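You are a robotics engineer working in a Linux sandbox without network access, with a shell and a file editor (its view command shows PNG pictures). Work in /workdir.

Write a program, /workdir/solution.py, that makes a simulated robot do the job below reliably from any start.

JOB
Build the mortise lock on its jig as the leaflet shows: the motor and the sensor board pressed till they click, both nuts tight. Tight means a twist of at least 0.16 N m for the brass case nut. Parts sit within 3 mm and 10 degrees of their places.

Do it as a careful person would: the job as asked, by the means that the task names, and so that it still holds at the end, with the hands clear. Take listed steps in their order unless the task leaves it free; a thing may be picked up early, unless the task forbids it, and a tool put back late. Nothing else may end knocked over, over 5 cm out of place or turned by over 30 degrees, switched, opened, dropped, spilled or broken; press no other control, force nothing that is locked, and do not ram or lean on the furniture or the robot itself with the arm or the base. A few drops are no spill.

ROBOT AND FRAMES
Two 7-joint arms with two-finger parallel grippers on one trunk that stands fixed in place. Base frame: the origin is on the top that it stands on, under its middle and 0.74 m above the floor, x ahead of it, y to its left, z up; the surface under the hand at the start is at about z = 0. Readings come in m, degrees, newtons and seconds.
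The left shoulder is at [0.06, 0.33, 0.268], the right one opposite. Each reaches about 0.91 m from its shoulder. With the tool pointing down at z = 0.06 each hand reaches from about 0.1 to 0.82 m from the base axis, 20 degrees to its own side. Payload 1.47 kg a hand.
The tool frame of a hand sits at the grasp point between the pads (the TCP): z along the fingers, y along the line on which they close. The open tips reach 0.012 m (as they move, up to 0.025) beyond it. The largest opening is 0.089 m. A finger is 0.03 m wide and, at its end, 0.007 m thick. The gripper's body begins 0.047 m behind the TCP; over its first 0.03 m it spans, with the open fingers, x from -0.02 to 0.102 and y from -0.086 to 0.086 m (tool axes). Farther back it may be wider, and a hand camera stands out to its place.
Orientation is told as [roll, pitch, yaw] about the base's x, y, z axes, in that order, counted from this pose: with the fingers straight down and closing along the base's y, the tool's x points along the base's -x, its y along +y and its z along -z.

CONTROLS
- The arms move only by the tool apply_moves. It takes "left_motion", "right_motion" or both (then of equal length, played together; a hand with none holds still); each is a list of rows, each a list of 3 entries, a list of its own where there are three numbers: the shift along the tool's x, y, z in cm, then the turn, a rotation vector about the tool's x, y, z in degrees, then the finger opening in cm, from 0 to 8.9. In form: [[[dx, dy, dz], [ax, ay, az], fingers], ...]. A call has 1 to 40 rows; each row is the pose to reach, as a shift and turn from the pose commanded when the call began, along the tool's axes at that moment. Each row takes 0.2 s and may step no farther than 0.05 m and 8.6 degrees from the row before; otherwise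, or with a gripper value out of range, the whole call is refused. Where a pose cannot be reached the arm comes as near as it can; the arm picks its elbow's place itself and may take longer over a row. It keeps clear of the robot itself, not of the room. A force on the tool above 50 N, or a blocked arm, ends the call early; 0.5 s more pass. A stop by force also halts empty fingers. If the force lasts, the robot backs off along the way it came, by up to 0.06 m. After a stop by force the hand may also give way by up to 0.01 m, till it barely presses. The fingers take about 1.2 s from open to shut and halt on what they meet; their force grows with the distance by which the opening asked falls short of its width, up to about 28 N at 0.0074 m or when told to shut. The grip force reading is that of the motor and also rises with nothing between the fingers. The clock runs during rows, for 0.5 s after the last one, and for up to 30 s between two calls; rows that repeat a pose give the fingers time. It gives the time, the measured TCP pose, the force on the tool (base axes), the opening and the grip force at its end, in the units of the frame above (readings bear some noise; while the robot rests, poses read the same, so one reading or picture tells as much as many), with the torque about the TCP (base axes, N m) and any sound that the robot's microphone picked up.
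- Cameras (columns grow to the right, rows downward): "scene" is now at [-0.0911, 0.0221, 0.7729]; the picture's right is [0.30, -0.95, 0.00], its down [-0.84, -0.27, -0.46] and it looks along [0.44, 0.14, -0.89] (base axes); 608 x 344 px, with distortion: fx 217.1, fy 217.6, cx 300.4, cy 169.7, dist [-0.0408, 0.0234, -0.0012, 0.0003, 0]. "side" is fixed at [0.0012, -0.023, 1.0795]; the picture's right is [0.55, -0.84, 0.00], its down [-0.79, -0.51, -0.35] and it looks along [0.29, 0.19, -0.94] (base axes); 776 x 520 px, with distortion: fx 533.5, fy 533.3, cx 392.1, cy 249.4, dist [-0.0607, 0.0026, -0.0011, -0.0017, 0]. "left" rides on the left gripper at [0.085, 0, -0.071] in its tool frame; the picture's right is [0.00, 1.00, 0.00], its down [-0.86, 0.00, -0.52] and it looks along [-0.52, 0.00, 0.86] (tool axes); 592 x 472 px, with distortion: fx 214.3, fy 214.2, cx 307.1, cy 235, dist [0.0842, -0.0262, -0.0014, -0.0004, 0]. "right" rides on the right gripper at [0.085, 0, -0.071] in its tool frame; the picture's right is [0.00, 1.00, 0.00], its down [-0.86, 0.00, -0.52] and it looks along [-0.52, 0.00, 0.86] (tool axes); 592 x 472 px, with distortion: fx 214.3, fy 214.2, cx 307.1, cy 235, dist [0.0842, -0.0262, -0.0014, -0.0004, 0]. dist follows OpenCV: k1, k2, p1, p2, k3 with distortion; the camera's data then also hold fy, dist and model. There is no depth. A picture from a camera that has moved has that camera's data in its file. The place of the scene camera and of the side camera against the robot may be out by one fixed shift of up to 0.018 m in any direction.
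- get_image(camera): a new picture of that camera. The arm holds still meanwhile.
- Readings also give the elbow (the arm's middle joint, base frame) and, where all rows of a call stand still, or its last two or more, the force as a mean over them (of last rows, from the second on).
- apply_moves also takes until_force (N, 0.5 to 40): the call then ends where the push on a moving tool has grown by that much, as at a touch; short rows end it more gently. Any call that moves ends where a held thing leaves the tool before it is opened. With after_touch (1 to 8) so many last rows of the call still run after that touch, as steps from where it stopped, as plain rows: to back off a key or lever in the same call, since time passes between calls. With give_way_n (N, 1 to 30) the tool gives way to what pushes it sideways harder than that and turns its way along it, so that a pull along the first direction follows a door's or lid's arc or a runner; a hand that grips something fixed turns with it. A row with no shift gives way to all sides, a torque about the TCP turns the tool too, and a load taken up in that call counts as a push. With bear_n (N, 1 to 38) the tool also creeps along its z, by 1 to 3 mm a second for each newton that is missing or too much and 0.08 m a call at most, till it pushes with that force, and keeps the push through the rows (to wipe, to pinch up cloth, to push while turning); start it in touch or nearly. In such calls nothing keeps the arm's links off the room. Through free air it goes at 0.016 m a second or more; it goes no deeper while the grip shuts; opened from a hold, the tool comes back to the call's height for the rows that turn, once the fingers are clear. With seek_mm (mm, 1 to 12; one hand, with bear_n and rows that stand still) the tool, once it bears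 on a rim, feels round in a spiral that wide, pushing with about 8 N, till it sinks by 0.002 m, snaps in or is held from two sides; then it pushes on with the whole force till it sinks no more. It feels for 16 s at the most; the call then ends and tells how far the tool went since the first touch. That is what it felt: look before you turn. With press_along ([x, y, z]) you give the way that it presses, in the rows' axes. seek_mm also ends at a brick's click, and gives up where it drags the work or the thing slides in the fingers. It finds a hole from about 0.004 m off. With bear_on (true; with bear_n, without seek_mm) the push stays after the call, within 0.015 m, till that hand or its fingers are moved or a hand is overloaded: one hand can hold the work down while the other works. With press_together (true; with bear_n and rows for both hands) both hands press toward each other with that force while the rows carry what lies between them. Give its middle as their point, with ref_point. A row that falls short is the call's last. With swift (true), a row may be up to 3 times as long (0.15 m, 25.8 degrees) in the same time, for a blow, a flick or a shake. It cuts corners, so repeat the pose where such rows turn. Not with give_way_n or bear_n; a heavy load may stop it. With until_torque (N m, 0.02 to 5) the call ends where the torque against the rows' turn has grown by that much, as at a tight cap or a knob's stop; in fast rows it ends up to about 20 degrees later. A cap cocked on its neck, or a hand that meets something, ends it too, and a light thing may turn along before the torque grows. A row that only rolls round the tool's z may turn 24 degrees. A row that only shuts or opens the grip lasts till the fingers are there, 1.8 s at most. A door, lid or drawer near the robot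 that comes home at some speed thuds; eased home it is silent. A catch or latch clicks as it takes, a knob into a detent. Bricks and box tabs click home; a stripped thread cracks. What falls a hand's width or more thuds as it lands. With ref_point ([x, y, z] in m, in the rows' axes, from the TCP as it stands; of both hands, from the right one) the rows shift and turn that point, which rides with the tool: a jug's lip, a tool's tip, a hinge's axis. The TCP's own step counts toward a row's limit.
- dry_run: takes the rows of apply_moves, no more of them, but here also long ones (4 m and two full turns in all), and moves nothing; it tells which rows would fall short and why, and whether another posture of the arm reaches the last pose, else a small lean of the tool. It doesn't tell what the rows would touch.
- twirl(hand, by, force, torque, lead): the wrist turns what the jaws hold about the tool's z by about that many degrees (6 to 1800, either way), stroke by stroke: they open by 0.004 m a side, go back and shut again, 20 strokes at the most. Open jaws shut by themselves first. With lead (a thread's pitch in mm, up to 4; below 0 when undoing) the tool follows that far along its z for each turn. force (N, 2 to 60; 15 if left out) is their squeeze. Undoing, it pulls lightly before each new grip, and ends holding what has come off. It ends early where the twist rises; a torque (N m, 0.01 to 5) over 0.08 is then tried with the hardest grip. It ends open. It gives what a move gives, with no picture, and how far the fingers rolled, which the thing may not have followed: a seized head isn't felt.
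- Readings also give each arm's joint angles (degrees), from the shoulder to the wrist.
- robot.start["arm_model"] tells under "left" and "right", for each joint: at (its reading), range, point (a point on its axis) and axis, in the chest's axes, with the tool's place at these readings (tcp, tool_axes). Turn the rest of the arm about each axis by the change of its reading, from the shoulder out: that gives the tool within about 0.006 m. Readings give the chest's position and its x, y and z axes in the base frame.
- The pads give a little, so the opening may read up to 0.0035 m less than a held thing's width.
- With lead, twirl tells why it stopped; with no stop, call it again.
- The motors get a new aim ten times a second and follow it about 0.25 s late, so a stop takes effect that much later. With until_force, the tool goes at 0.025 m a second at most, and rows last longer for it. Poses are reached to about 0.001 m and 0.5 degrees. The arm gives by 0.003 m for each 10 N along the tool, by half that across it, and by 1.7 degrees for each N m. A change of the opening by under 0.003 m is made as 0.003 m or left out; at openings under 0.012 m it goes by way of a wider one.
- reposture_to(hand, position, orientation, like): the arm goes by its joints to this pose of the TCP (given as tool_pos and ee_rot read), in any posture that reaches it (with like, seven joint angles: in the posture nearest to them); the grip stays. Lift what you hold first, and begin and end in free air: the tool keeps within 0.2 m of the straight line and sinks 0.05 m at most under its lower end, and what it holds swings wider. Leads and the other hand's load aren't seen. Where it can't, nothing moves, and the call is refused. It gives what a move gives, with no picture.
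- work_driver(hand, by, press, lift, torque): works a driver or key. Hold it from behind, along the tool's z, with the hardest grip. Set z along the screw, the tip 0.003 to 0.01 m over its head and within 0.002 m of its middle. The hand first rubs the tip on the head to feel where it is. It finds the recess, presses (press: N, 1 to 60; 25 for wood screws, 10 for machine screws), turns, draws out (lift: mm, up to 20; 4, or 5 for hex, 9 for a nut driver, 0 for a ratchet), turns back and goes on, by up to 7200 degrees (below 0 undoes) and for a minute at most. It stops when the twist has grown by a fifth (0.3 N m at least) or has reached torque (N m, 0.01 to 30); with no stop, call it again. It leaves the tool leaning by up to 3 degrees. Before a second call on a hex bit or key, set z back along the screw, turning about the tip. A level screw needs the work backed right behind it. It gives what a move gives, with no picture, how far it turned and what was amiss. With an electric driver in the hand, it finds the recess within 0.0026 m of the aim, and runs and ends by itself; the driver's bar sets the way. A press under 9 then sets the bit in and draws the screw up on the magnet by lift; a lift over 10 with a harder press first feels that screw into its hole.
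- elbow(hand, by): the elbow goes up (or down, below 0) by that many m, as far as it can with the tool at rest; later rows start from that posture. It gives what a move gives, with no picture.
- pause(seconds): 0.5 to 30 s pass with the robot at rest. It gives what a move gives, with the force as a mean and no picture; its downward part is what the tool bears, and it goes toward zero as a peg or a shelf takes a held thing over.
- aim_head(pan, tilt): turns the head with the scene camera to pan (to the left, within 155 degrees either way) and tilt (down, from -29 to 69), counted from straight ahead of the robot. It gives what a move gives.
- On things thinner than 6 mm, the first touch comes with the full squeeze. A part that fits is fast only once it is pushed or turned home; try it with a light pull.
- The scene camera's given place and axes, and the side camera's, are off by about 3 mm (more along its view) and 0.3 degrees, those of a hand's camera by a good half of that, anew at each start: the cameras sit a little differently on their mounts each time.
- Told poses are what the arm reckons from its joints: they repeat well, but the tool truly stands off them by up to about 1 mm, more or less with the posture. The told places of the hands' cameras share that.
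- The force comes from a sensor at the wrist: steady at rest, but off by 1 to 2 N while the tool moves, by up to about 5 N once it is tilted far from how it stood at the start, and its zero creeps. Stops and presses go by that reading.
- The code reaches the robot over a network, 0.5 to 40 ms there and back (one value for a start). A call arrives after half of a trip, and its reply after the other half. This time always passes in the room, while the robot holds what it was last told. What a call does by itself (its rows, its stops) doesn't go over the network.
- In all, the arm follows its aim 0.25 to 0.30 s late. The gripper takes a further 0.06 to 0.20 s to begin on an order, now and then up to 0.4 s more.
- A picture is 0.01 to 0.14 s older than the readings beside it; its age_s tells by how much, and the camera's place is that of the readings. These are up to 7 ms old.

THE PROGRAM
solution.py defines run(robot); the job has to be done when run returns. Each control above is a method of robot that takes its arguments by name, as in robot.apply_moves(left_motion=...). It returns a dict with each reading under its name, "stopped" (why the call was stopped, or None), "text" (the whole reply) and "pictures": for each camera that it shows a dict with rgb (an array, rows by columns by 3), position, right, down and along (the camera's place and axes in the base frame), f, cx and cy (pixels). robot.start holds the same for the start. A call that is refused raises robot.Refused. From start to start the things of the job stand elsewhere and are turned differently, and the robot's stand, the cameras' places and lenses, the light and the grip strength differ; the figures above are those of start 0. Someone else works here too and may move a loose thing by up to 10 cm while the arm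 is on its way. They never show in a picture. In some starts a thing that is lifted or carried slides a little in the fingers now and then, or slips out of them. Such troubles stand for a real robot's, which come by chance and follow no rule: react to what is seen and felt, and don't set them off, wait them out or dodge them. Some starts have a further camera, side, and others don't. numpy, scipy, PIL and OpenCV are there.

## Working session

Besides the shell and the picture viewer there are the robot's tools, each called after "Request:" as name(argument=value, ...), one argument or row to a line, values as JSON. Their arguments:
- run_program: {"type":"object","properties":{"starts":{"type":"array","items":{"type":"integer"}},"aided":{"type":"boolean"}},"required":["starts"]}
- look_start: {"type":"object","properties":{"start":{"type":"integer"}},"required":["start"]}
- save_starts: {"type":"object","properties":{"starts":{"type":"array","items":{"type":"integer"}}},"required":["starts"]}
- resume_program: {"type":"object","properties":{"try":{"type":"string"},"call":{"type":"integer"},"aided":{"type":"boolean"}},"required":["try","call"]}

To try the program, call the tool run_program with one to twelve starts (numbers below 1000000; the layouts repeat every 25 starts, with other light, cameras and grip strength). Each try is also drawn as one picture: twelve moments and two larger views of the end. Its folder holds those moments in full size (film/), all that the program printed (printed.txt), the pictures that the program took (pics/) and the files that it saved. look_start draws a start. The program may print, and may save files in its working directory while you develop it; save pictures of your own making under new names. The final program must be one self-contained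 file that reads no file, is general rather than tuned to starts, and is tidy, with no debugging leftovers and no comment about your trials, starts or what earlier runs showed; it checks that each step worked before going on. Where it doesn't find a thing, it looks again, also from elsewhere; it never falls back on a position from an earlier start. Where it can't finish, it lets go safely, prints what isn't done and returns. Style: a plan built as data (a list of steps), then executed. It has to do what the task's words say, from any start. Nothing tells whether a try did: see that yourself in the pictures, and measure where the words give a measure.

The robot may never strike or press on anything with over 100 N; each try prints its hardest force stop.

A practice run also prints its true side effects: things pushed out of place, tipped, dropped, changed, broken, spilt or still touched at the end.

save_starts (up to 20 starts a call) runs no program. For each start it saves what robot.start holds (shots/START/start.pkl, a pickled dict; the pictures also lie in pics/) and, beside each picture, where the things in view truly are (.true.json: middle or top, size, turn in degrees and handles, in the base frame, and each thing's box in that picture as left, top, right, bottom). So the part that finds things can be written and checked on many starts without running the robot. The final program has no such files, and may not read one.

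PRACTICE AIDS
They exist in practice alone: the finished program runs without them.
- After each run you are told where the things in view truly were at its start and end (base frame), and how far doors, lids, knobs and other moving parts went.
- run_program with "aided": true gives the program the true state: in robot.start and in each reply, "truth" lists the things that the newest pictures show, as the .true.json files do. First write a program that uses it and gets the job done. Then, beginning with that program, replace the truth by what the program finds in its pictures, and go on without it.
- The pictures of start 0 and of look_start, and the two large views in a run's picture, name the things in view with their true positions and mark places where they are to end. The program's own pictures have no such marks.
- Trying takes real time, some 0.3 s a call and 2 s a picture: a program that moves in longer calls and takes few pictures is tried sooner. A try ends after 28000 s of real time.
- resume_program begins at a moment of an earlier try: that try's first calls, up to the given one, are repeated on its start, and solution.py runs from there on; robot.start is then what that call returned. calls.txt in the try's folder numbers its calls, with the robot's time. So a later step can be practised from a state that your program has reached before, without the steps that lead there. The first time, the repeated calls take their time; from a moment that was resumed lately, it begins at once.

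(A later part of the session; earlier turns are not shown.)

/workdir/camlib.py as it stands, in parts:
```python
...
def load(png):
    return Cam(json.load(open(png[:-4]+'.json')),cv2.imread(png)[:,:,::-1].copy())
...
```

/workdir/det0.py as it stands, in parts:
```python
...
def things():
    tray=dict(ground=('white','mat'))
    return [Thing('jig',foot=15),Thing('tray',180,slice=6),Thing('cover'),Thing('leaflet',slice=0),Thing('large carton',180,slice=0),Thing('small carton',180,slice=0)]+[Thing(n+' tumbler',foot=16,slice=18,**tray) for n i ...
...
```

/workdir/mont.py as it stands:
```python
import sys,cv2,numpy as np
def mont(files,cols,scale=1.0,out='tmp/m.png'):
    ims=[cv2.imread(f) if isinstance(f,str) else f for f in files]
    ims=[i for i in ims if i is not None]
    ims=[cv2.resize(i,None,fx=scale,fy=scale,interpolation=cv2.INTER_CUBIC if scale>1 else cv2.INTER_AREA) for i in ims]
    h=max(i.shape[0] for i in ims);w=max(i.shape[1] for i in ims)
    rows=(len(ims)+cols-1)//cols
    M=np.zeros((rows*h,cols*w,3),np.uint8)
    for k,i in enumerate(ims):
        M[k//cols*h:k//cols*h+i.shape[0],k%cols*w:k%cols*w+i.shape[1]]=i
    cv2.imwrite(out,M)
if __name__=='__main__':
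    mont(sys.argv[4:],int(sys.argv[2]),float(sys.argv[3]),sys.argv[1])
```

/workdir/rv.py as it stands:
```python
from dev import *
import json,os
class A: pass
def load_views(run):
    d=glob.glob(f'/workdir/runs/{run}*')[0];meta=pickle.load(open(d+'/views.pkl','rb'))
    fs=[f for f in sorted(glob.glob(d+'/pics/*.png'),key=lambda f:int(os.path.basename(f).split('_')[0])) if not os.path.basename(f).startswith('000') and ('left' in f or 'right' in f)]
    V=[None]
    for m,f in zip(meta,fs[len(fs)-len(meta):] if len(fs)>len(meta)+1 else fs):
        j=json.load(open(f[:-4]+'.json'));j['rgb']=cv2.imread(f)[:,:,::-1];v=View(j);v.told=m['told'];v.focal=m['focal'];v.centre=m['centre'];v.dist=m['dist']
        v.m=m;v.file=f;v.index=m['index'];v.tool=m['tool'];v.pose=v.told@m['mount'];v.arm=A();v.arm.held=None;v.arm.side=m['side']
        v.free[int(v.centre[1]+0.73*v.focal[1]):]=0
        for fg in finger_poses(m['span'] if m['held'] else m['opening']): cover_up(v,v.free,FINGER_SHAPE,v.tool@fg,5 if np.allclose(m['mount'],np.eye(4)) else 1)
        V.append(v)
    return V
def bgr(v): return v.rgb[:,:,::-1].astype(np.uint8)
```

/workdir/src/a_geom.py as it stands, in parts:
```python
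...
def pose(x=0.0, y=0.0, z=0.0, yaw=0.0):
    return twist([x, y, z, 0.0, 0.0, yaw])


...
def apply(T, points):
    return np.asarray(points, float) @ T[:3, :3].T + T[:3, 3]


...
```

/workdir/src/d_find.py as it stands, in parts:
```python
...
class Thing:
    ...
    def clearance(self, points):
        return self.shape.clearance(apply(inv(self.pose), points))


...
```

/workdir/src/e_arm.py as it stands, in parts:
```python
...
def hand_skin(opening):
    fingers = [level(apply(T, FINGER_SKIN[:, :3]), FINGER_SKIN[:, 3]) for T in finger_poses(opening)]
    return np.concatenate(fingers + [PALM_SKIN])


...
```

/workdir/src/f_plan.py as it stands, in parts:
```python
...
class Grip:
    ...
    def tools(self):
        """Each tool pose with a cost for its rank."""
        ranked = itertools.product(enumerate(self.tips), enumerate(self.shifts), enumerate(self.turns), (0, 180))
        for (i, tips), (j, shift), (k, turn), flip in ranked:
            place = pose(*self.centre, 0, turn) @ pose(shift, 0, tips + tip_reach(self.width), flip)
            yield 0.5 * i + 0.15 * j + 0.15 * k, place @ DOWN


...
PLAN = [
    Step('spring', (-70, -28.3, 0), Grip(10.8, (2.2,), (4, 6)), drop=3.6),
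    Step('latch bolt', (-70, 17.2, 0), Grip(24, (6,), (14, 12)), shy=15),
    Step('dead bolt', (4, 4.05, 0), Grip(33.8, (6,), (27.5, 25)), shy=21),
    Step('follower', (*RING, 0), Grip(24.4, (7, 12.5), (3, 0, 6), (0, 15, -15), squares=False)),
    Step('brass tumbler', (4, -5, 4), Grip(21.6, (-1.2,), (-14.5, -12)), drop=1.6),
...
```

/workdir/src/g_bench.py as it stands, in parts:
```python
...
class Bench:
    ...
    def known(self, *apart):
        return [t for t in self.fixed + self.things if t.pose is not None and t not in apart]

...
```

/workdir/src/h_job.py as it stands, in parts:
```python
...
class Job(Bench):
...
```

```bash
cd /workdir && grep -E "cand (leaf|large|small)|refound (leaf|large|small)" runs/008_start1/trace.txt | cut -c1-100; sed -n '/=====/,$p' runs/008_start1/trace.txt | cut -c1-190 | head -70; python mont.py tmp/m.png 1 1 runs/008_start1/fit_0[12]*.jpg
```

```text
[45 56s]    cand large carton [0.79 0.38 1.  ] [644.25 599.64 -91.95]
[45 56s]    cand small carton [0.73 0.47 1.  ] [ 650.4  -299.05  -85.99]
[45 56s]    cand leaflet [0.49 0.4  1.  ] [623.11 215.77 -92.31]
[45 56s]    cand leaflet [0.47 0.47 1.  ] [-153.08  541.21  -89.76]
[45 56s]    cand leaflet [0.46 0.37 1.  ] [ 820.04 -419.97  -87.51]
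[45 56s]    cand leaflet [0.36 0.57 1.  ] [-155.49 -201.21  -89.76]
[45 56s]    cand leaflet [0.35 0.31 1.  ] [-153.9   677.89  -89.62]
[45 56s]    cand leaflet [0.34 0.49 1.  ] [-150.49  199.87  -89.68]
[65 99s] refound large carton (0.34, array([643.14, 599.11,  -0.  ,   0.  , -92.45]))
[65 99s] refound small carton (0.45, array([ 649.91, -299.56,    0.  ,    0.  ,  -85.95]))
[65 99s] refound leaflet (0.54, array([-153.85, -201.25,   -0.  ,    0.  ,  -89.87]))
[65 99s] ===== 0 spring 0 cpu 13
[66 105s]   play right 23   [ 329.3  -399.9   250.9   165.1     0.14] miss [-0.7   0.08 -0.9  -0.1 ] F [ 0.5  0.2 -0.3] w 88.8
[68 106s] way left cost 3.79 open 20.8 [278.51 472.45  27.08 -53.03   0.  ] [ 280.04  239.26   42.25 -179.85    0.23]
[69 107s]    extra apply_moves {'left_mean force': [0.32, 0.03, 0.18], 'right_mean force': [0.44, 0.06, -0.24]}
[71 110s]   play left 10   [317.2  420.    57.3  -53.1    0.14] miss [-0.18 -0.64 -0.22  0.07] F [ 0.3 -0.1 -0.1] w 20.8
[74 112s]   play left 3   [278.8 472.   56.8 -53.1   0.1] miss [-0.54 -0.04  0.28  0.07] F [0.1 0.1 0. ] w 20.8
[75 112s] see spring m 0.68 c 0.89 [281.01 468.52  -0.74   0.01  37.76] d [-0.37 -0.65 -0.74  0.01  0.    0.79] err [   0.01   -1.48   -1.24 -179.24    0.  ]
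[76 114s]   play left 8 {'until_force': 4.0}  [278.5 471.9  32.4 -52.1   0.1] miss [ 0.21  0.08 -0.05 -0.14] F [ 0.2 -0.2  0.3] w 20.8
[77 116s]   play left 5 {'until_force': 4.0}  [278.8 471.8  26.7 -52.1   0.1] miss [-0.05  0.26 -0.35 -0.14] F [ 0.  -0.1  0.1] w 20.8
[78 117s]    extra apply_moves {'left_mean force': [0.08, -0.1, 0.13], 'right_mean force': [0.49, 0.09, -0.1]}
[78 117s] gripped 11.2 of 10.8 [ 0.1 -0.2  0.2] 27.9
[79 117s] held m 0.60 n 28 [-0.31 -0.09 -0.03 -0.    0.    0.39] err [  0.3   -0.64  -1.21 179.51   2.  ]
[80 119s]   play left 4   [278.7 472.   34.5 -52.1   0.1] miss [ 0.18  0.23 -0.05 -0.1 ] F [ 0.1  0.  -0.2] w 11.2
[81 120s]   play left 3   [278.4 471.3  56.8 -52.1   0.1] miss [-0.19 -0.43 -0.35 -0.1 ] F [ 0.4 -0.1 -0.1] w 11.2
[83 124s]   play left 17   [ 215.8   238.3    80.1  -179.5     0.22] miss [ 0.67  0.3  -0.6   0.04] F [ 0.   0.1 -0.2] w 11.2
[86 126s]   play left 3   [ 280.8   240.     80.1  -179.5     0.14] miss [ 0.68 -0.79 -0.61  0.04] F [ 0.2 -0.2  0.1] w 11.2
[87 126s] jig m 0.69 [304.08 169.88  15.28  -0.09  -0.14 -89.78]
[87 126s] held m 0.72 n 28 [-0.45  0.01 -0.34  0.    0.13 -0.01] err [ -0.86   0.03  -0.37 179.12   2.  ]
[88 132s]   play left 24 {'until_force': 4.0}  [ 280.4   239.8    46.1  -179.4     0.22] miss [ 0.22 -0.08 -0.45  0.  ] F [ 0.2 -0.2 -0.1] w 11.2
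[88 132s] lowered False [-0.03  0.19  4.06 -0.1   0.05 -0.  ] [ 0.2 -0.2 -0.1]
[89 133s]    extra apply_moves {'left_mean force': [0.27, -0.18, -0.07], 'right_mean force': [0.64, 0.06, -0.06]}
[90 134s]   play left 4   [ 280.3   239.7    51.6  -179.5     0.22] miss [0.04 0.05 0.18 0.1 ] F [ 0.4  0.  -0.1] w 15.2
[91 135s]   play left 3   [ 280.2   239.6    78.4  -179.5     0.22] miss [-0.15  0.16 -0.67  0.07] F [ 0.1 -0.1 -0.2] w 15.2
[92 137s]    extra apply_moves {'left_mean force': [0.13, -0.18, -0.15], 'right_mean force': [0.63, 0.02, -0.03]}
[93 138s]    extra apply_moves {'left_mean force': [0.11, -0.18, -0.15], 'right_mean force': [0.61, 0.02, -0.03]}
[93 138s]   play left 2   [ 280.2   239.6    78.3  -179.5     0.22] miss [-0.11  0.11 -0.37  0.05] F [-0.1 -0.1 -0.2] w 50.0
[95 139s]   play left 3   [ 215.4   238.9    77.9  -179.4     0.14] miss [ 0.09  0.19  0.23 -0.05] F [ 0.3  0.4 -0.2] w 50.0
[96 139s] jig m 0.69 [304.   169.82  15.38  -0.11  -0.04 -89.78]
[96 139s] check spring m 0.62 [1.07 0.81 0.04 0.66 0.43 0.05] err [  -0.82   -0.39   -0.17 -179.73   22.  ]
[96 139s] ===== 1 latch bolt 0 cpu 14
[97 139s] way left cost 3.18 open 34 [420.13 208.76  30.92 -90.91   0.  ] [ 334.95  240.     46.16 -179.78    0.1 ]
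[98 140s]    extra apply_moves {'left_mean force': [0.31, -0.14, -0.06], 'right_mean force': [0.68, 0.01, 0.08]}
[100 144s]   play left 15   [419.  144.3  60.4 -90.8   0.1] miss [ 0.53 -0.1   0.52 -0.11] F [ 0.2  0.2 -0.1] w 34.0
[103 146s]   play left 3   [419.4  208.8   61.   -90.8    0.14] miss [ 0.03 -0.73 -0.08 -0.11] F [ 0.2 -0.2 -0.3] w 34.0
[104 146s] see latch bolt m 0.67 c 0.99 [418.6  194.37   1.22   0.27  -0.53] d [-1.3  -0.4   1.22  0.27 -0.02  0.38] err [-0.4  -0.66  0.52  0.47  0.  ]
[105 148s]   play left 7 {'until_force': 4.0}  [418.8 209.1  37.6 -90.4   0.1] miss [ 0.73  0.06  0.54 -0.13] F [ 0.2 -0.2  0.3] w 34.0
[106 149s]   play left 4 {'until_force': 4.0}  [418.9 207.8  32.1 -90.4   0.1] miss [-0.57  0.17  0.04 -0.13] F [0.3 0.1 0. ] w 34.0
[107 151s]    extra apply_moves {'left_mean force': [0.06, 0.04, 1.62], 'right_mean force': [0.66, 0.05, 0.17]}
[107 151s] gripped 24.0 of 24 [0.8 0.  1.8] 27.8
[108 151s] held m 0.67 n 338 [ 0.03 -0.58  0.07  0.01  0.05  0.09] err [-0.46 -0.6   0.44  0.51  0.  ]
[109 152s]   play left 4   [418.7 208.3  40.6 -90.4   0.1] miss [ 0.1  -0.08 -0.47 -0.09] F [ 0.3 -0.1 -0.8] w 24.0
[110 153s]   play left 3   [419.1 208.8  62.6 -90.4   0.1] miss [ 0.6   0.33 -0.47 -0.09] F [ 0.3 -0.2 -1. ] w 24.0
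[112 157s]   play left 15   [ 269.7  239.2   84.9 -179.8    0.2] miss [ 0.11 -0.19 -0.85  0.11] F [ 0.4 -0.3 -0.9] w 24.0
[115 160s]   play left 3   [ 334.6  239.8   84.2 -179.8    0.2] miss [ 0.01 -0.43 -0.2   0.11] F [-0.2 -0.1 -1. ] w 24.0
[116 160s] jig m 0.62 [304.17 169.46  15.    -0.03   0.01 -89.8 ]
[116 160s] held m 0.59 n 333 [-0.23  0.17  0.19  0.    0.62 -0.22] err [-0.32  0.14  0.45  0.33  0.  ]
[117 166s]    extra apply_moves {'stopped in row 28 (left hand)': "the force on the tool changed by as much as was asked; the commanded pose now lies on the row's line, as far along as the t
[117 166s]   play left 28 {'until_force': 4.0} stopped in row 28 (left hand): the force on the tool changed by as much as was asked; the commanded pose now lies on the row's line, as far alo
[117 166s] lowered True [0.01 0.74 1.4  0.   0.33 0.13] [ 0.  -0.1  0.1]
[118 167s]    extra apply_moves {'left_mean force': [0.05, -0.4, 0.02], 'right_mean force': [0.23, 0.22, 0.14]}
[119 168s]   play left 4   [ 335.8   239.     55.1  -179.8     0.76] miss [-0.28 -0.04 -0.8  -0.  ] F [ 0.2 -0.2 -0.2] w 28.4
[120 169s]   play left 3   [ 335.6   239.1    80.4  -179.8     0.76] miss [-0.71 -0.26  0.15 -0.  ] F [ 0.2 -0.2  0.1] w 28.4
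[121 170s]    extra apply_moves {'left_mean force': [0.13, -0.18, 0.11], 'right_mean force': [0.19, 0.22, 0.17]}
[122 172s]    extra apply_moves {'left_mean force': [0.1, -0.16, 0.13], 'right_mean force': [0.2, 0.21, 0.19]}
[122 172s]   play left 2   [ 335.6   239.     80.3  -179.8     0.76] miss [-0.49 -0.08  0.2  -0.  ] F [0.1 0.  0.2] w 50.4
[124 173s]   play left 3   [ 270.5   239.5    81.6  -179.8     0.76] miss [-0.6  -0.81 -0.3  -0.  ] F [ 0.3 -0.3  0.1] w 50.4
[125 173s] jig m 0.64 [304.11 169.37  15.04  -0.08  -0.02 -89.73]
[125 173s] check latch bolt m 0.63 [ 0.48  0.28  0.8  -0.21  0.01 -0.03] err [-0.71 -0.02  0.04  0.24  0.  ]
[125 173s] ===== 2 dead bolt 0 cpu 14
[125 173s] Traceback (most recent call last):
  File "solution.py", line 1370, in run
    del PLAN[STOP:]; _run(robot)
                     ~~~~^^^^^^^
  File "solution.py", line 1274, in run
    job.build(step)
    ~~~~~~~~~^^^^^^
  File "solution.py", line 1262, in build
    raise Setback(f'no way to take the {part.name}')
<run_path>.Setback: no way to take the dead bolt
```

View /workdir/tmp/m.png

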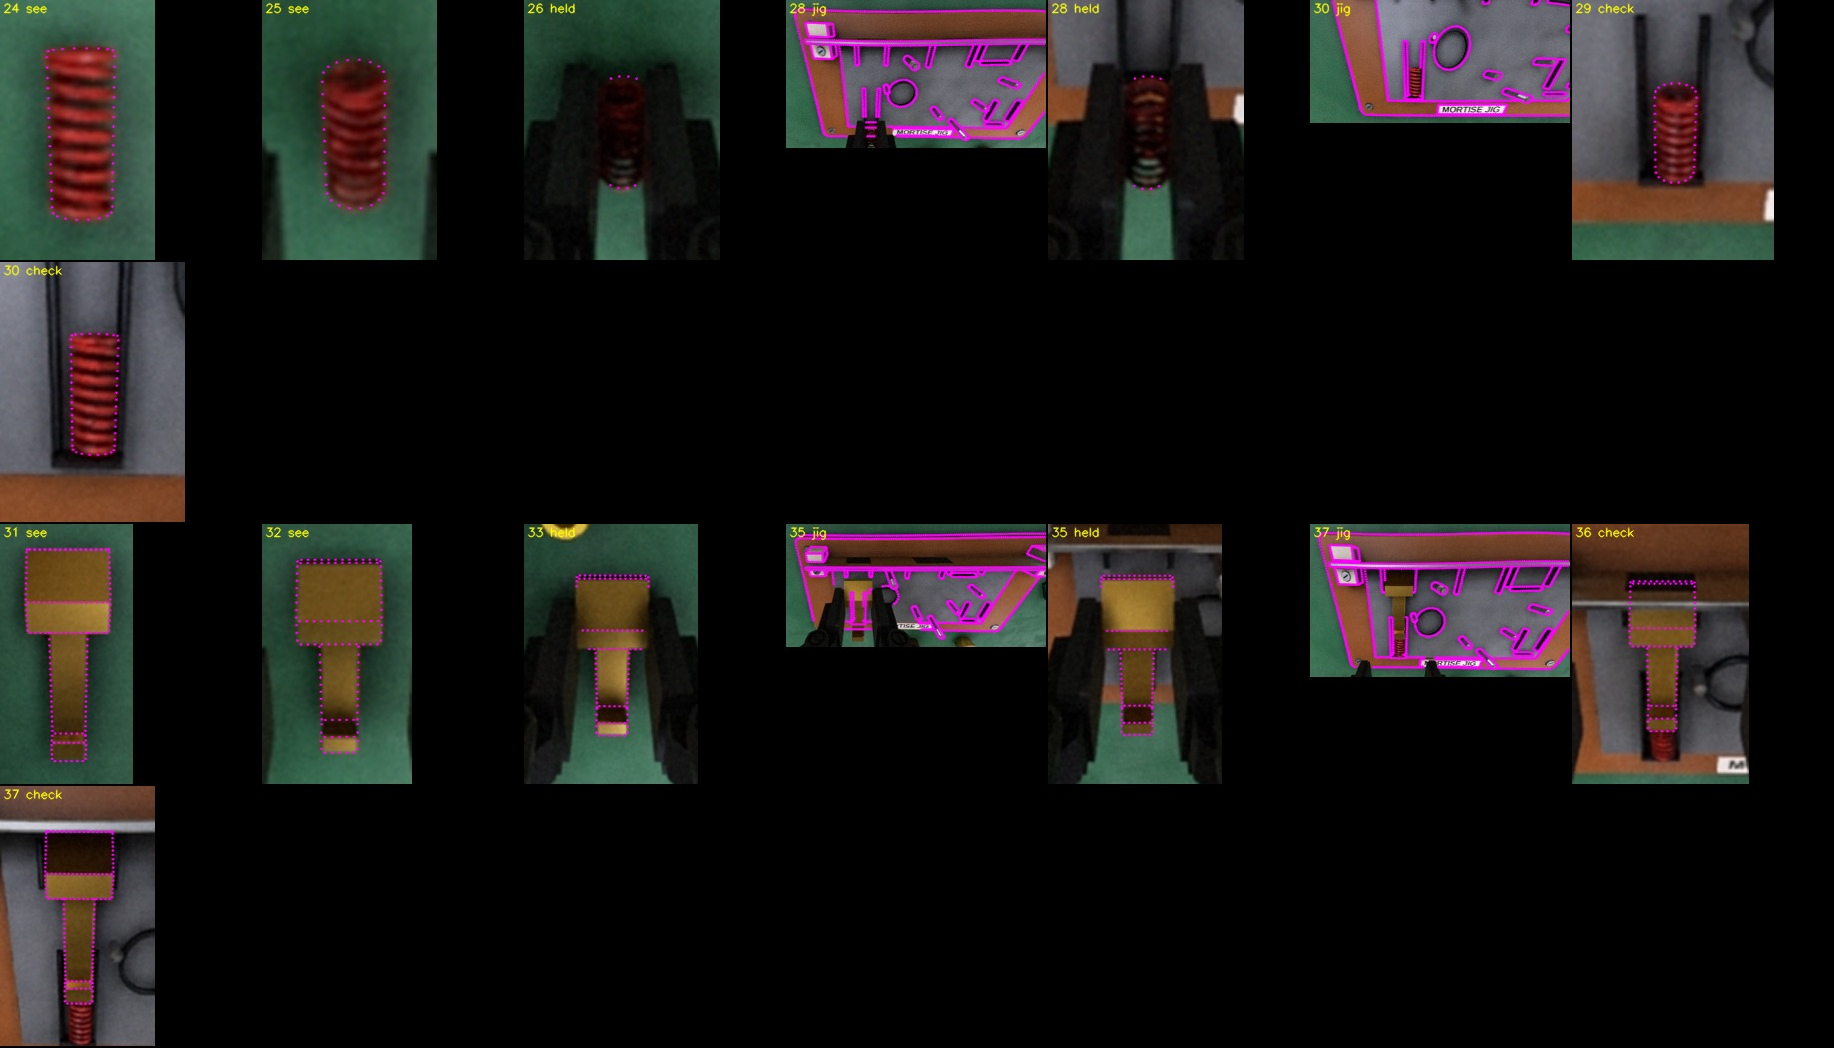

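```bash
cd /workdir && grep -m1 "play left 28" runs/008_start1/trace.txt | cut -c60-700; cat >> rv.py <<'EOF'
class FakeRobot:
    def __init__(s): s.start=pickle.load(open('/workdir/shots/0/start.pkl','rb'))
def load_job(path):
    st=pickle.load(open(path,'rb'));job=Job(FakeRobot())
    job.__dict__.update({k:v for k,v in st['job'].items() if k!='robot'})
    for t,d in zip(job.things,st['things']): t.__dict__.update(d)
    for arm,d in zip(job.arms,st['arms']): arm.__dict__.update({k:v for k,v in d.items() if k!='robot'})
    job.fitted={job.things[i]:T for i,T in st['fitted'].items()};job.working=None if st['working'] is None else job.arms[st['working']]
    return job,PLAN[st['index']]
def gaps(job,tool,opening,apart=()):
    sk=hand_skin(opening);P=apply(tool,sk[:,:3]);out=[]
    for t in job.known(*apart):
        g=t.clearance(P)-sk[:,3]
        if g.min()<6: out.append((t.name,round(float(g.min()),1),sk[g.argmin(),:3].round(0).tolist()))
    return out
EOF
python - <<'EOF'
from rv import *
job,step=load_job('runs/008_start1/state_0125.pkl');part=[t for t in job.things if t.name==step.part][0]
for r,tool in step.grip.tools():
    print(r,gaps(job,part.pose@tool,39,[part]),gaps(job,job.jig.pose@pose(*step.seat)@tool,38,[part]))
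EOF
```

```text
ow 28 (left hand): the force on the tool changed by as much as was asked; the commanded pose now lies on the row's line, as far along as the tool got [ 336.    239.     48.3  -179.8     0.76] miss [ 0.72  0.15 -2.9  -0.13] F [ 0.  -0.1  0.1] w 24.0
0.0 [('large carton', -25.7, [-12.0, -62.0, -23.0])] [('jig', 1.4, [-15.0, 19.0, 24.0])]
0.0 [('large carton', -25.7, [12.0, 62.0, -23.0])] [('jig', 1.4, [0.0, 19.0, 24.0])]
0.15 [('large carton', -25.0, [-12.0, -62.0, -23.0])] [('jig', 1.4, [-15.0, 19.0, 24.0])]
0.15 [('large carton', -25.0, [12.0, 62.0, -23.0])] [('jig', 1.4, [0.0, 19.0, 24.0])]
```

```bash
cd /workdir && ls && wc -l src/*.py exp/devtrace.py build.py dev.py rv.py && cat build.py && cat exp/devtrace.py
```

```text
base.py
build.py
cal0.py
camlib.py
colstat.py
crops.py
det0.py
det1.py
det2.py
dev.py
exp
fit2.py
fit3.py
fitjig.py
fitjig2.py
fitparts.py
leaf.py
mont.py
pics
runs
rv.py
shots
solution.py
src
start0
surv.py
tmp
view.py
  155 src/a_geom.py
  141 src/b_edges.py
  104 src/c_models.py
  244 src/d_find.py
  175 src/e_arm.py
   82 src/f_plan.py
  162 src/g_bench.py
  212 src/h_job.py
   95 exp/devtrace.py
    8 build.py
   58 dev.py
   30 rv.py
 1466 total
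import sys,glob,re
src=''.join(open(f).read() for f in sorted(glob.glob('/workdir/src/*.py')))
if sys.argv[1]=='final':
    src=re.sub(r'^ *trace\(.*\)\n','',src,flags=re.M)
else:
    kw=dict(a.split('=') for a in sys.argv[2:])
    src+=f"\nRESUME={kw.get('resume')!r}\nSTOP={kw.get('stop',99)}\n"+open('/workdir/exp/devtrace.py').read()
compile(src,'solution.py','exec');open('/workdir/solution.py','w').write(src);print(len(src.splitlines()),'lines')


# ---- development only
import time as _time, pickle as _pickle, os as _os
np.set_printoptions(precision=2, suppress=True, linewidth=220)
_log = open('trace.txt', 'w'); _S = dict(calls=0, pics=0, crops=[], step='survey', truth={}, n=0, t=0)
_NAME={'brass latch bolt':'latch bolt','red bolt spring':'spring','bronze follower':'follower','steel dead bolt':'dead bolt','brass tumbler plate':'brass tumbler','blue tumbler plate':'blue tumbler','copper tumbler plate':'copper tumbler','large white gear':'white gear','small black gear':'black gear','yellow spacer sleeve':'sleeve','mortise case cover':'cover','square handle bar':'bar','brass case nut':'nut','worm drive motor':'motor','bolt sensor board':'sensor board'}
class _Robot:
    def __init__(s, r): s._r = r; s.start = r.start; s.Refused = r.Refused
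    def __getattr__(s, k):
        f = getattr(s._r, k)
        def call(**kw):
            d = f(**kw); _S['calls'] += 1
            if 't' in d: _S['t'] = d['t']
            if d.get('truth'): _S['truth'] = d['truth']
            extra = {a: b for a, b in d.items() if a not in s.start and a not in ('truth',) and 'joints allow' not in a and 'out of reach' not in a}
            if extra and k not in ('get_image', 'dry_run'): _p('   extra', k, str(extra)[:300])
            return d
        return call
def _p(*a): print(f"[{_S['calls']} {_S['t']:.0f}s]", *a, file=_log, flush=True)
def _u(T): u = untwist(T); return np.r_[u[:3], tilt_of(T), yaw_of(T)]
def _h(T): p, y, l = split(T); return np.r_[p, y, norm(l)]
def _crop(view, shape, T, text, size=260, pad=14):
    C = inv(view.pose) @ T; s = Sites(view, shape, C, 2.0, spacing=3.0); uv = view.project(apply(C, shape.points))
    x0, y0 = np.clip(uv.min(0) - pad, 0, [view.width - 8, view.height - 8]).astype(int); x1, y1 = np.clip(uv.max(0) + pad, [x0 + 8, y0 + 8], [view.width, view.height]).astype(int)
    k = size / max(x1 - x0, y1 - y0); im = cv2.resize(view.rgb[y0:y1, x0:x1, ::-1].astype(np.uint8), None, fx=k, fy=k, interpolation=cv2.INTER_CUBIC)
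    for p in s.uv:
        q = (p - [x0, y0] + 0.5) * k - 0.5; cv2.circle(im, (int(q[0] * 16), int(q[1] * 16)), 10, (255, 0, 255), -1, cv2.LINE_AA, 4)
    out = np.zeros((size + 2, size + 2, 3), np.uint8); out[:im.shape[0], :im.shape[1]] = im
    cv2.putText(out, f'{view.index} {text}', (3, 12), 0, 0.4, (0, 255, 255), 1, cv2.LINE_AA); _S['crops'].append(out)
def _flush():
    c = _S['crops']
    if c:
        c += [c[0] * 0] * (-len(c) % 7); cv2.imwrite(f"fit_{_S['n']:02d}_{_S['step'].replace(' ', '_')}.jpg", np.vstack([np.hstack(c[i:i + 7]) for i in range(0, len(c), 7)]), [1, 92])
    _S['crops'] = []; _S['n'] += 1
def _true(name, T):
    best = None
    for t in _S['truth']:
        if _NAME.get(t['name']) == name:
            sh = SHAPES[name]; c = apply(T, (sh.low + sh.high) / 2); e = np.r_[c - 1000 * np.array(t['centre']), wrap(yaw_of(T) - t['yaw']), t['tilt']]
            if best is None or norm(e[:2]) < norm(best[:2]): best = e
    return '' if best is None else f'err {best}'
_views = []
def trace(kind, *a):
    if kind == 'picture':
        v = a[0]; _S['pics'] += 1; v.index = _S['pics']
        _views.append(dict(index=v.index, side=v.arm.side, tool=v.tool, told=v.told, mount=v.arm.mount, span=v.arm.span, opening=v.arm.opening, held=v.arm.held and v.arm.held.name, hold=v.arm.hold, focal=v.focal, centre=v.centre, dist=v.dist, truth=_S['truth'], step=_S['step']))
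        _pickle.dump(_views, open('views.pkl', 'wb'))
    elif kind == 'play':
        arm, n, guard, stopped, miss = a
        if stopped or norm(miss[:3]) > 1.5 or _os.environ.get('ALL') or True: _p('  play', arm.side, n, guard or '', stopped or '', _h(arm.tool), 'miss', miss[[0, 1, 2, 5]], 'F', arm.force, f'w {arm.opening:.1f}')
    elif kind == 'dry':
        if 'short' in a[1]: _p('  dry', a[0], a[1][:260].replace('\n', ' '))
    elif kind == 'candidate': _p('   cand', a[0], np.array(a[1:4]), a[4][[0, 1, 5]])
    elif kind in ('found', 'refound', 'hunted'): _p(kind, a[0].name, a[1] and (round(float(a[1].match), 2), _u(a[1].pose)))
    elif kind == 'calibrated': _p(kind, a[0].side, a[1].x[6:], round(a[1].match, 2), untwist(a[2]))
    elif kind == 'see':
        part, views, fit, colour = a; _p('see', part.name, f'm {fit.match:.2f} c {colour:.2f}', _u(fit.pose), 'd', fit.x, _true(part.name, fit.pose))
        for v in views: _crop(v, part.shape, fit.pose, 'see')
    elif kind == 'held':
        arm, v, fit = a; _p('held', f'm {fit.match:.2f} n {fit.length:.0f}', fit.x, _true(arm.held.name, fit.pose)); _crop(v, arm.held.shape, fit.pose, 'held', pad=30)
    elif kind == 'jig':
        shape, views, fit = a; _p('jig', f'm {fit.match:.2f}', untwist(fit.pose)); _crop(views[-1], shape, fit.pose, 'jig')
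    elif kind == 'way':
        step, way, here, there = a; _p('way', way.arm.side, f'cost {way.cost:.2f} open {way.opening}', _h(here), _h(there))
    elif kind == 'gripped': _p('gripped', f'{a[0].opening:.1f} of {a[1]}', a[0].force, a[0].reply[a[0].side + '_grip_force'])
    elif kind == 'lowered': _p('lowered', a[2], a[3] - np.r_[a[1].seat, 0, 0, 0], a[0].force)
    elif kind == 'check':
        step, part, views, fit, u = a; _p('check', part.name, f'm {fit.match:.2f}', u - np.r_[step.seat, 0, 0, 0], _true(part.name, fit.pose))
        for v in views: _crop(v, part.shape, fit.pose, 'check', pad=30)
    elif kind == 'step':
        job, step, attempt = a; _flush(); _S['step'] = step.part; _p('=====', PLAN.index(step), step.part, attempt, f'cpu {_time.process_time():.0f}')
        r = job.robot; job.robot = None
        for arm in job.arms: arm.robot = None
        state = dict(calls=_S['calls'], pics=_S['pics'], index=PLAN.index(step), job={k: v for k, v in job.__dict__.items() if k not in ('things', 'fixed', 'jig', 'fitted', 'arms', 'working')}, things=[t.__dict__ for t in job.things], fitted={job.things.index(t): T for t, T in job.fitted.items()}, arms=[{k: v for k, v in arm.__dict__.items() if k != 'held'} for arm in job.arms], working=job.working and job.arms.index(job.working))
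        _pickle.dump(state, open(f"state_{_S['calls']:04d}.pkl", 'wb')); job.robot = r
        for arm in job.arms: arm.robot = r
    else: _p(kind, *a)
_run = run
def run(robot):
    robot = _Robot(robot)
    try:
        if RESUME:
            st = _pickle.load(open(RESUME, 'rb')); job = Job(robot); _S['calls'] = st['calls']
            job.__dict__.update({k: v for k, v in st['job'].items() if k != 'robot'})
            for t, d in zip(job.things, st['things']): t.__dict__.update(d)
            for arm, d in zip(job.arms, st['arms']): arm.__dict__.update({k: v for k, v in d.items() if k != 'robot'})
            job.fitted = {job.things[i]: T for i, T in st['fitted'].items()}; job.working = None if st['working'] is None else job.arms[st['working']]
            for step in PLAN[st['index']:STOP]: job.build(step)
            job.travel(job.working, PARKED[job.working.side])
        else:
            del PLAN[STOP:]; _run(robot)
    except Exception:
        import traceback; _p(traceback.format_exc()); print(traceback.format_exc()[-600:])
    _flush(); _p('end', f'cpu {_time.process_time():.0f}')
```

```bash
cd /workdir && cat src/a_geom.py src/b_edges.py
```

```text
import functools
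import itertools
from dataclasses import dataclass, field

import cv2
import numpy as np
from scipy import ndimage
from scipy.spatial import ConvexHull
from scipy.spatial.transform import Rotation


# ---------------------------------------------------------------- poses (mm, degrees)

def pose(x=0.0, y=0.0, z=0.0, yaw=0.0):
    return twist([x, y, z, 0.0, 0.0, yaw])


def twist(v):
    """The pose with shift v[:3] and rotation vector v[3:]."""
    T = np.eye(4)
    T[:3, :3] = cv2.Rodrigues(np.radians(np.array(v[3:6], float)))[0]
    T[:3, 3] = v[:3]
    return T


def untwist(T):
    return np.r_[T[:3, 3], Rotation.from_matrix(T[:3, :3]).as_rotvec(degrees=True)]


def inv(T):
    I = np.eye(4)
    I[:3, :3] = T[:3, :3].T
    I[:3, 3] = -T[:3, :3].T @ T[:3, 3]
    return I


def apply(T, points):
    return np.asarray(points, float) @ T[:3, :3].T + T[:3, 3]


def wrap(angle, period=360.0):
    return (angle + period / 2) % period - period / 2


def yaw_of(T):
    return np.degrees(np.arctan2(T[1, 0], T[0, 0]))


def tilt_of(T):
    return np.degrees(np.arccos(np.clip(T[2, 2], -1, 1)))


def upright(T):
    return pose(*T[:3, 3], yaw_of(T))


norm = np.linalg.norm


# ---------------------------------------------------------------- shapes

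def rect(x0, x1, y0, y1):
    return np.array([[x0, y0], [x1, y0], [x1, y1], [x0, y1]], float)


def rounded(x0, x1, y0, y1, r):
    corners = rect(x0 + r, x1 - r, y0 + r, y1 - r)
    arcs = np.radians(180 + 90 * np.arange(4)[:, None] + np.array([0, 22.5, 45, 67.5, 90]))
    return (corners[:, None] + r * np.stack([np.cos(arcs), np.sin(arcs)], -1)).reshape(-1, 2)


def disc(x, y, r, n=24):
    a = np.arange(n) * 2 * np.pi / n
    return np.array([x, y]) + r * (1 + np.pi ** 2 / (3 * n * n)) * np.c_[np.cos(a), np.sin(a)]


def level(outline, z):
    return np.c_[outline, np.full(len(outline), z)]


def prism(outline, z0, z1):
    return np.r_[level(outline, z0), level(outline, z1)]


def box(x0, x1, y0, y1, z0, z1):
    return prism(rect(x0, x1, y0, y1), z0, z1)


@dataclass
class Piece:
    """A convex solid, or a flat marking or hole (points in order, anticlockwise from above)."""
    points: np.ndarray
    colour: str = ''
    edges: str = 'all'          # which edges show: all, outline, top or none
    shade: int = 0              # -1 darker than what surrounds it, +1 lighter, 0 either
    flat: bool = False


class Shape:
    """A rigid thing made of pieces, with the edges that a camera can see on it."""

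    def __init__(self, pieces):
        self.pieces = pieces
        self.points = np.concatenate([p.points for p in pieces])
        self.low, self.high = self.points.min(0), self.points.max(0)
        self.solids = [p for p in pieces if not p.flat]
        self.planes, rows, first = [], [], 0
        for piece in pieces:
            for i, j, n1, n2 in self._rim(piece) if piece.flat else self._hull(piece):
                top = min(piece.points[[i, j], 2]) > piece.points[:, 2].max() - 1e-6
                if piece.edges == 'none' or (piece.edges == 'top' and not top):
                    continue
                crease = piece.flat or (piece.edges != 'outline' and n1 @ n2 < 0.88)
                rows.append((first + i, first + j, n1, n2, crease, piece.shade, piece.points.mean(0)))
            first += len(piece.points)
        self.i, self.j, self.n1, self.n2, self.crease, self.shade, self.middle = map(np.array, zip(*rows))

    @staticmethod
    def _rim(piece):
        n = len(piece.points)
        up = np.cross(piece.points, np.roll(piece.points, -1, 0)).sum(0)
        return [(i, (i + 1) % n, up / norm(up), up / norm(up)) for i in range(n)]

    def _hull(self, piece):
        hull = ConvexHull(piece.points)
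        self.planes.append(np.unique(hull.equations.round(5), axis=0))
        normals, edges = hull.equations[:, :3], []
        for f, (corners, beside) in enumerate(zip(hull.simplices, hull.neighbors)):
            for k, g in enumerate(beside):
                if g > f and normals[f] @ normals[g] < 0.9999:
                    edges.append((*np.delete(corners, k), normals[f], normals[g]))
        return edges

    def hides(self, eye, points):
        """Which points lie behind one of the solids, seen from the eye."""
        rays = points - eye
        reach = 1 - 0.15 / norm(rays, axis=1)
        hidden = np.zeros(len(points), bool)
        for planes in self.planes:
            rate = rays @ planes[:, :3].T
            rate[np.abs(rate) < 1e-9] = 1e-9
            at = -(planes[:, :3] @ eye + planes[:, 3] + 0.08) / rate
            enter = np.where(rate < 0, at, 0).max(1)
            hidden |= enter < np.minimum(np.where(rate > 0, at, 1).min(1), reach)
        return hidden

    def clearance(self, points):
        """About how far points lie outside the solids, which are taken to reach down to the table."""
        gaps = np.full(len(points), np.inf)
        near = np.maximum(self.low - points, points - self.high)[:, :2].max(1) < 30
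        near &= points[:, 2] < self.high[2] + 30
        if near.any():
            walls = [planes[planes[:, 2] > -0.1] for planes in self.planes]
            gaps[near] = np.min([(w[:, :3] @ points[near].T + w[:, 3:]).max(0) for w in walls], 0)
        return gaps


# ---------------------------------------------------------------- pictures and edge fitting

class View:
    """A picture with its lens, the camera's pose and a mask of the pixels worth using."""

    def __init__(self, picture):
        self.rgb = np.asarray(picture['rgb'])[:, :, :3].astype(np.float32)
        self.height, self.width = self.rgb.shape[:2]
        self.focal = np.array([picture['f'], picture.get('fy', picture['f'])], float)
        self.centre = np.array([picture['cx'], picture['cy']], float)
        self.dist = np.array(picture.get('dist', np.zeros(5)), float)
        u, _, vt = np.linalg.svd(np.array([picture[k] for k in ('right', 'down', 'along')], float).T)
        self.told = np.eye(4)
        self.told[:3, :3] = u @ vt
        self.told[:3, 3] = 1000 * np.asarray(picture['position'], float)
        self.pose = self.told
        self.free = np.ones((self.height, self.width), np.uint8)
        self.colours = {}

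    def project(self, points):
        """Pixels of points in the camera's frame; the lens is taken as linear far outside the picture."""
        xy = points[..., :2] / np.maximum(points[..., 2:], 5.0)
        x, y = xy[..., 0], xy[..., 1]
        k1, k2, p1, p2, k3 = self.dist
        r2 = np.minimum(x * x + y * y, 3.0)
        radial = 1 + r2 * (k1 + r2 * (k2 + r2 * k3))
        a, b = np.clip(x, -2, 2), np.clip(y, -2, 2)
        bent = np.stack([x * radial + 2 * p1 * a * b + p2 * (r2 + 2 * a * a),
                         y * radial + p1 * (r2 + 2 * b * b) + 2 * p2 * a * b], -1)
        return bent * self.focal + self.centre

    def pixels(self, points):
        return self.project(apply(inv(self.pose), points))

    def look_up(self, image, uv, border=cv2.BORDER_CONSTANT):
        uv = uv.astype(np.float32)
        how = cv2.INTER_NEAREST if image.dtype == np.uint8 else cv2.INTER_LINEAR
        return cv2.remap(image, uv[..., 0], uv[..., 1], how, borderMode=border)


class Sites:
    """Short stretches of a shape's visible edges, each with the colour steps found across it."""
    STEP = 0.5

    def __init__(self, view, shape, to_camera, reach, free=None, spacing=5.0):
        self.view, self.shape = view, shape
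        eye = inv(to_camera)[:3, 3]
        a, b = shape.points[shape.i], shape.points[shape.j]
        front1, front2 = (((eye - a) * n).sum(1) > 0 for n in (shape.n1, shape.n2))
        seen = np.flatnonzero((front1 != front2) | (shape.crease & front1))
        span = norm(view.project(apply(to_camera, a[seen])) - view.project(apply(to_camera, b[seen])), axis=1)
        count = np.clip(np.round(span / spacing), 1, 150).astype(int)
        edge = np.repeat(seen, count)
        share = np.repeat(1.0 / count, count)
        t = (np.arange(len(edge)) - np.repeat(np.cumsum(count) - count, count) + 0.5) * share
        run = b[edge] - a[edge]
        points = a[edge] + run * t[:, None]
        uv = view.project(apply(to_camera, points))
        along = view.project(apply(to_camera, points + run * share[:, None] / 2)) - uv
        length = 2 * norm(along, axis=1)
        normal = np.c_[along[:, 1], -along[:, 0]] * 2 / np.maximum(length, 1e-6)[:, None]
        inward = view.project(apply(to_camera, points + 0.05 * (shape.middle[edge] - points))) - uv
        normal *= np.where((inward * normal).sum(1) > 0, -1, 1)[:, None]
        keep = (length > 0.3) & (length < 4 * spacing) & (apply(to_camera, points)[:, 2] > 20)
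        if len(edge):
            across = uv[:, None] + normal[:, None] * np.array([-2.0, 0.0, 2.0])[:, None]
            keep &= view.look_up(view.free if free is None else free, across).all(1)
            keep[keep] = ~shape.hides(eye, points[keep])
        self.edge, self.t, self.points = edge[keep], t[keep], points[keep]
        self.uv, self.normal, self.length = uv[keep], normal[keep], length[keep]
        self.offset = self.strength = np.zeros((0, 3))
        if keep.any():
            self._measure(along[keep], reach)

    def _measure(self, along, reach):
        steps = np.arange(-reach - 1.5, reach + 1.6, self.STEP)
        line = self.uv[:, None] + self.normal[:, None] * steps[:, None]
        profile = np.mean([self.view.look_up(self.view.rgb, line + along[:, None] * k, cv2.BORDER_REPLICATE)
                           for k in (-0.72, -0.24, 0.24, 0.72)], 0)
        slope = ndimage.gaussian_filter1d(profile, 1.0, axis=1, order=1, mode='nearest') / self.STEP
        size = norm(slope, axis=2)
        left, middle, right = size[:, :-2], size[:, 1:-1], size[:, 2:]
        shade = self.shape.shade[self.edge][:, None]
        peak = (middle > left) & (middle >= right) & (slope[:, 1:-1].sum(2) * shade <= 0)
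        offset = steps[1:-1] + self.STEP * 0.5 * (right - left) / np.maximum(2 * middle - left - right, 1e-6)
        height = np.where(peak & (np.abs(offset) <= reach), middle, 0)
        best = np.argsort(-height, axis=1)[:, :3]
        height = np.take_along_axis(height, best, 1)
        self.offset = np.where(height > 0, np.take_along_axis(offset, best, 1), 0)
        self.strength = height ** 2 / (height ** 2 + 12.0 ** 2) * np.sqrt(height / (height[:, :1] + 1e-6))

    def shift(self, to_camera):
        """How far each site moves across its edge when the shape stands at this pose."""
        return ((self.view.project(apply(to_camera, self.points)) - self.uv) * self.normal).sum(1)


@dataclass
class Fit:
    x: np.ndarray
    match: float                # share of the visible edge length that lies on a colour step
    length: float               # visible edge length, pixels
    spread: np.ndarray          # standard errors of x
    pose: np.ndarray = None


def fit_edges(shape, views, to_cameras, prior, reach=4.0, masks=None, start=None):
    """Finds the x, of about the prior's size, for which to_cameras(x) lays the edges onto the pictures."""
    prior = np.asarray(prior, float)
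    x = np.zeros(len(prior)) if start is None else np.array(start, float)
    masks = masks or [None] * len(views)
    for width in ([reach] if reach > 3 else []) + [3.0, 2.0]:
        base, at = x.copy(), to_cameras(x)
        sites = [Sites(v, shape, T, width, m) for v, T, m in zip(views, at, masks)]
        length = np.concatenate([s.length for s in sites])
        if length.sum() < 10:
            return Fit(x, 0.0, 0.0, prior)
        offset = np.concatenate([s.offset for s in sites])
        strength = np.concatenate([s.strength for s in sites])
        J = np.stack([np.concatenate([s.shift(T) for s, T in zip(sites, to_cameras(x + d))]) / 0.02
                      for d in 0.02 * np.eye(len(x))], 1)
        for sigma in np.geomspace(width / 2, 0.55, 8):
            miss = offset - (J @ (x - base))[:, None]
            like = strength * np.exp(-0.5 * (miss / sigma) ** 2)
            share = like / (like.sum(1, keepdims=True) + 0.25)
            weight = length / 5.0 / sigma ** 2
            H = (J.T * weight * share.sum(1)) @ J + np.diag(prior ** -2)
            x = x + np.linalg.solve(H, J.T @ (weight * (share * miss).sum(1)) - x / prior ** 2)
    miss = offset - (J @ (x - base))[:, None]
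    match = (strength * np.exp(-0.5 * (miss / 0.7) ** 2)).max(1) @ length / length.sum()
    return Fit(x, match, length.sum(), np.sqrt(np.diag(np.linalg.inv(H))))


def fit_pose(shape, views, guess, prior, reach=4.0, masks=None):
    """Refines a pose in the base frame; the prior gives six sizes along and about the guess's axes."""
    cameras = [inv(v.pose) @ guess for v in views]
    fit = fit_edges(shape, views, lambda x: [C @ twist(x) for C in cameras],
                    np.maximum(prior, 1e-3), reach, masks)
    fit.pose = guess @ twist(fit.x)
    return fit
```

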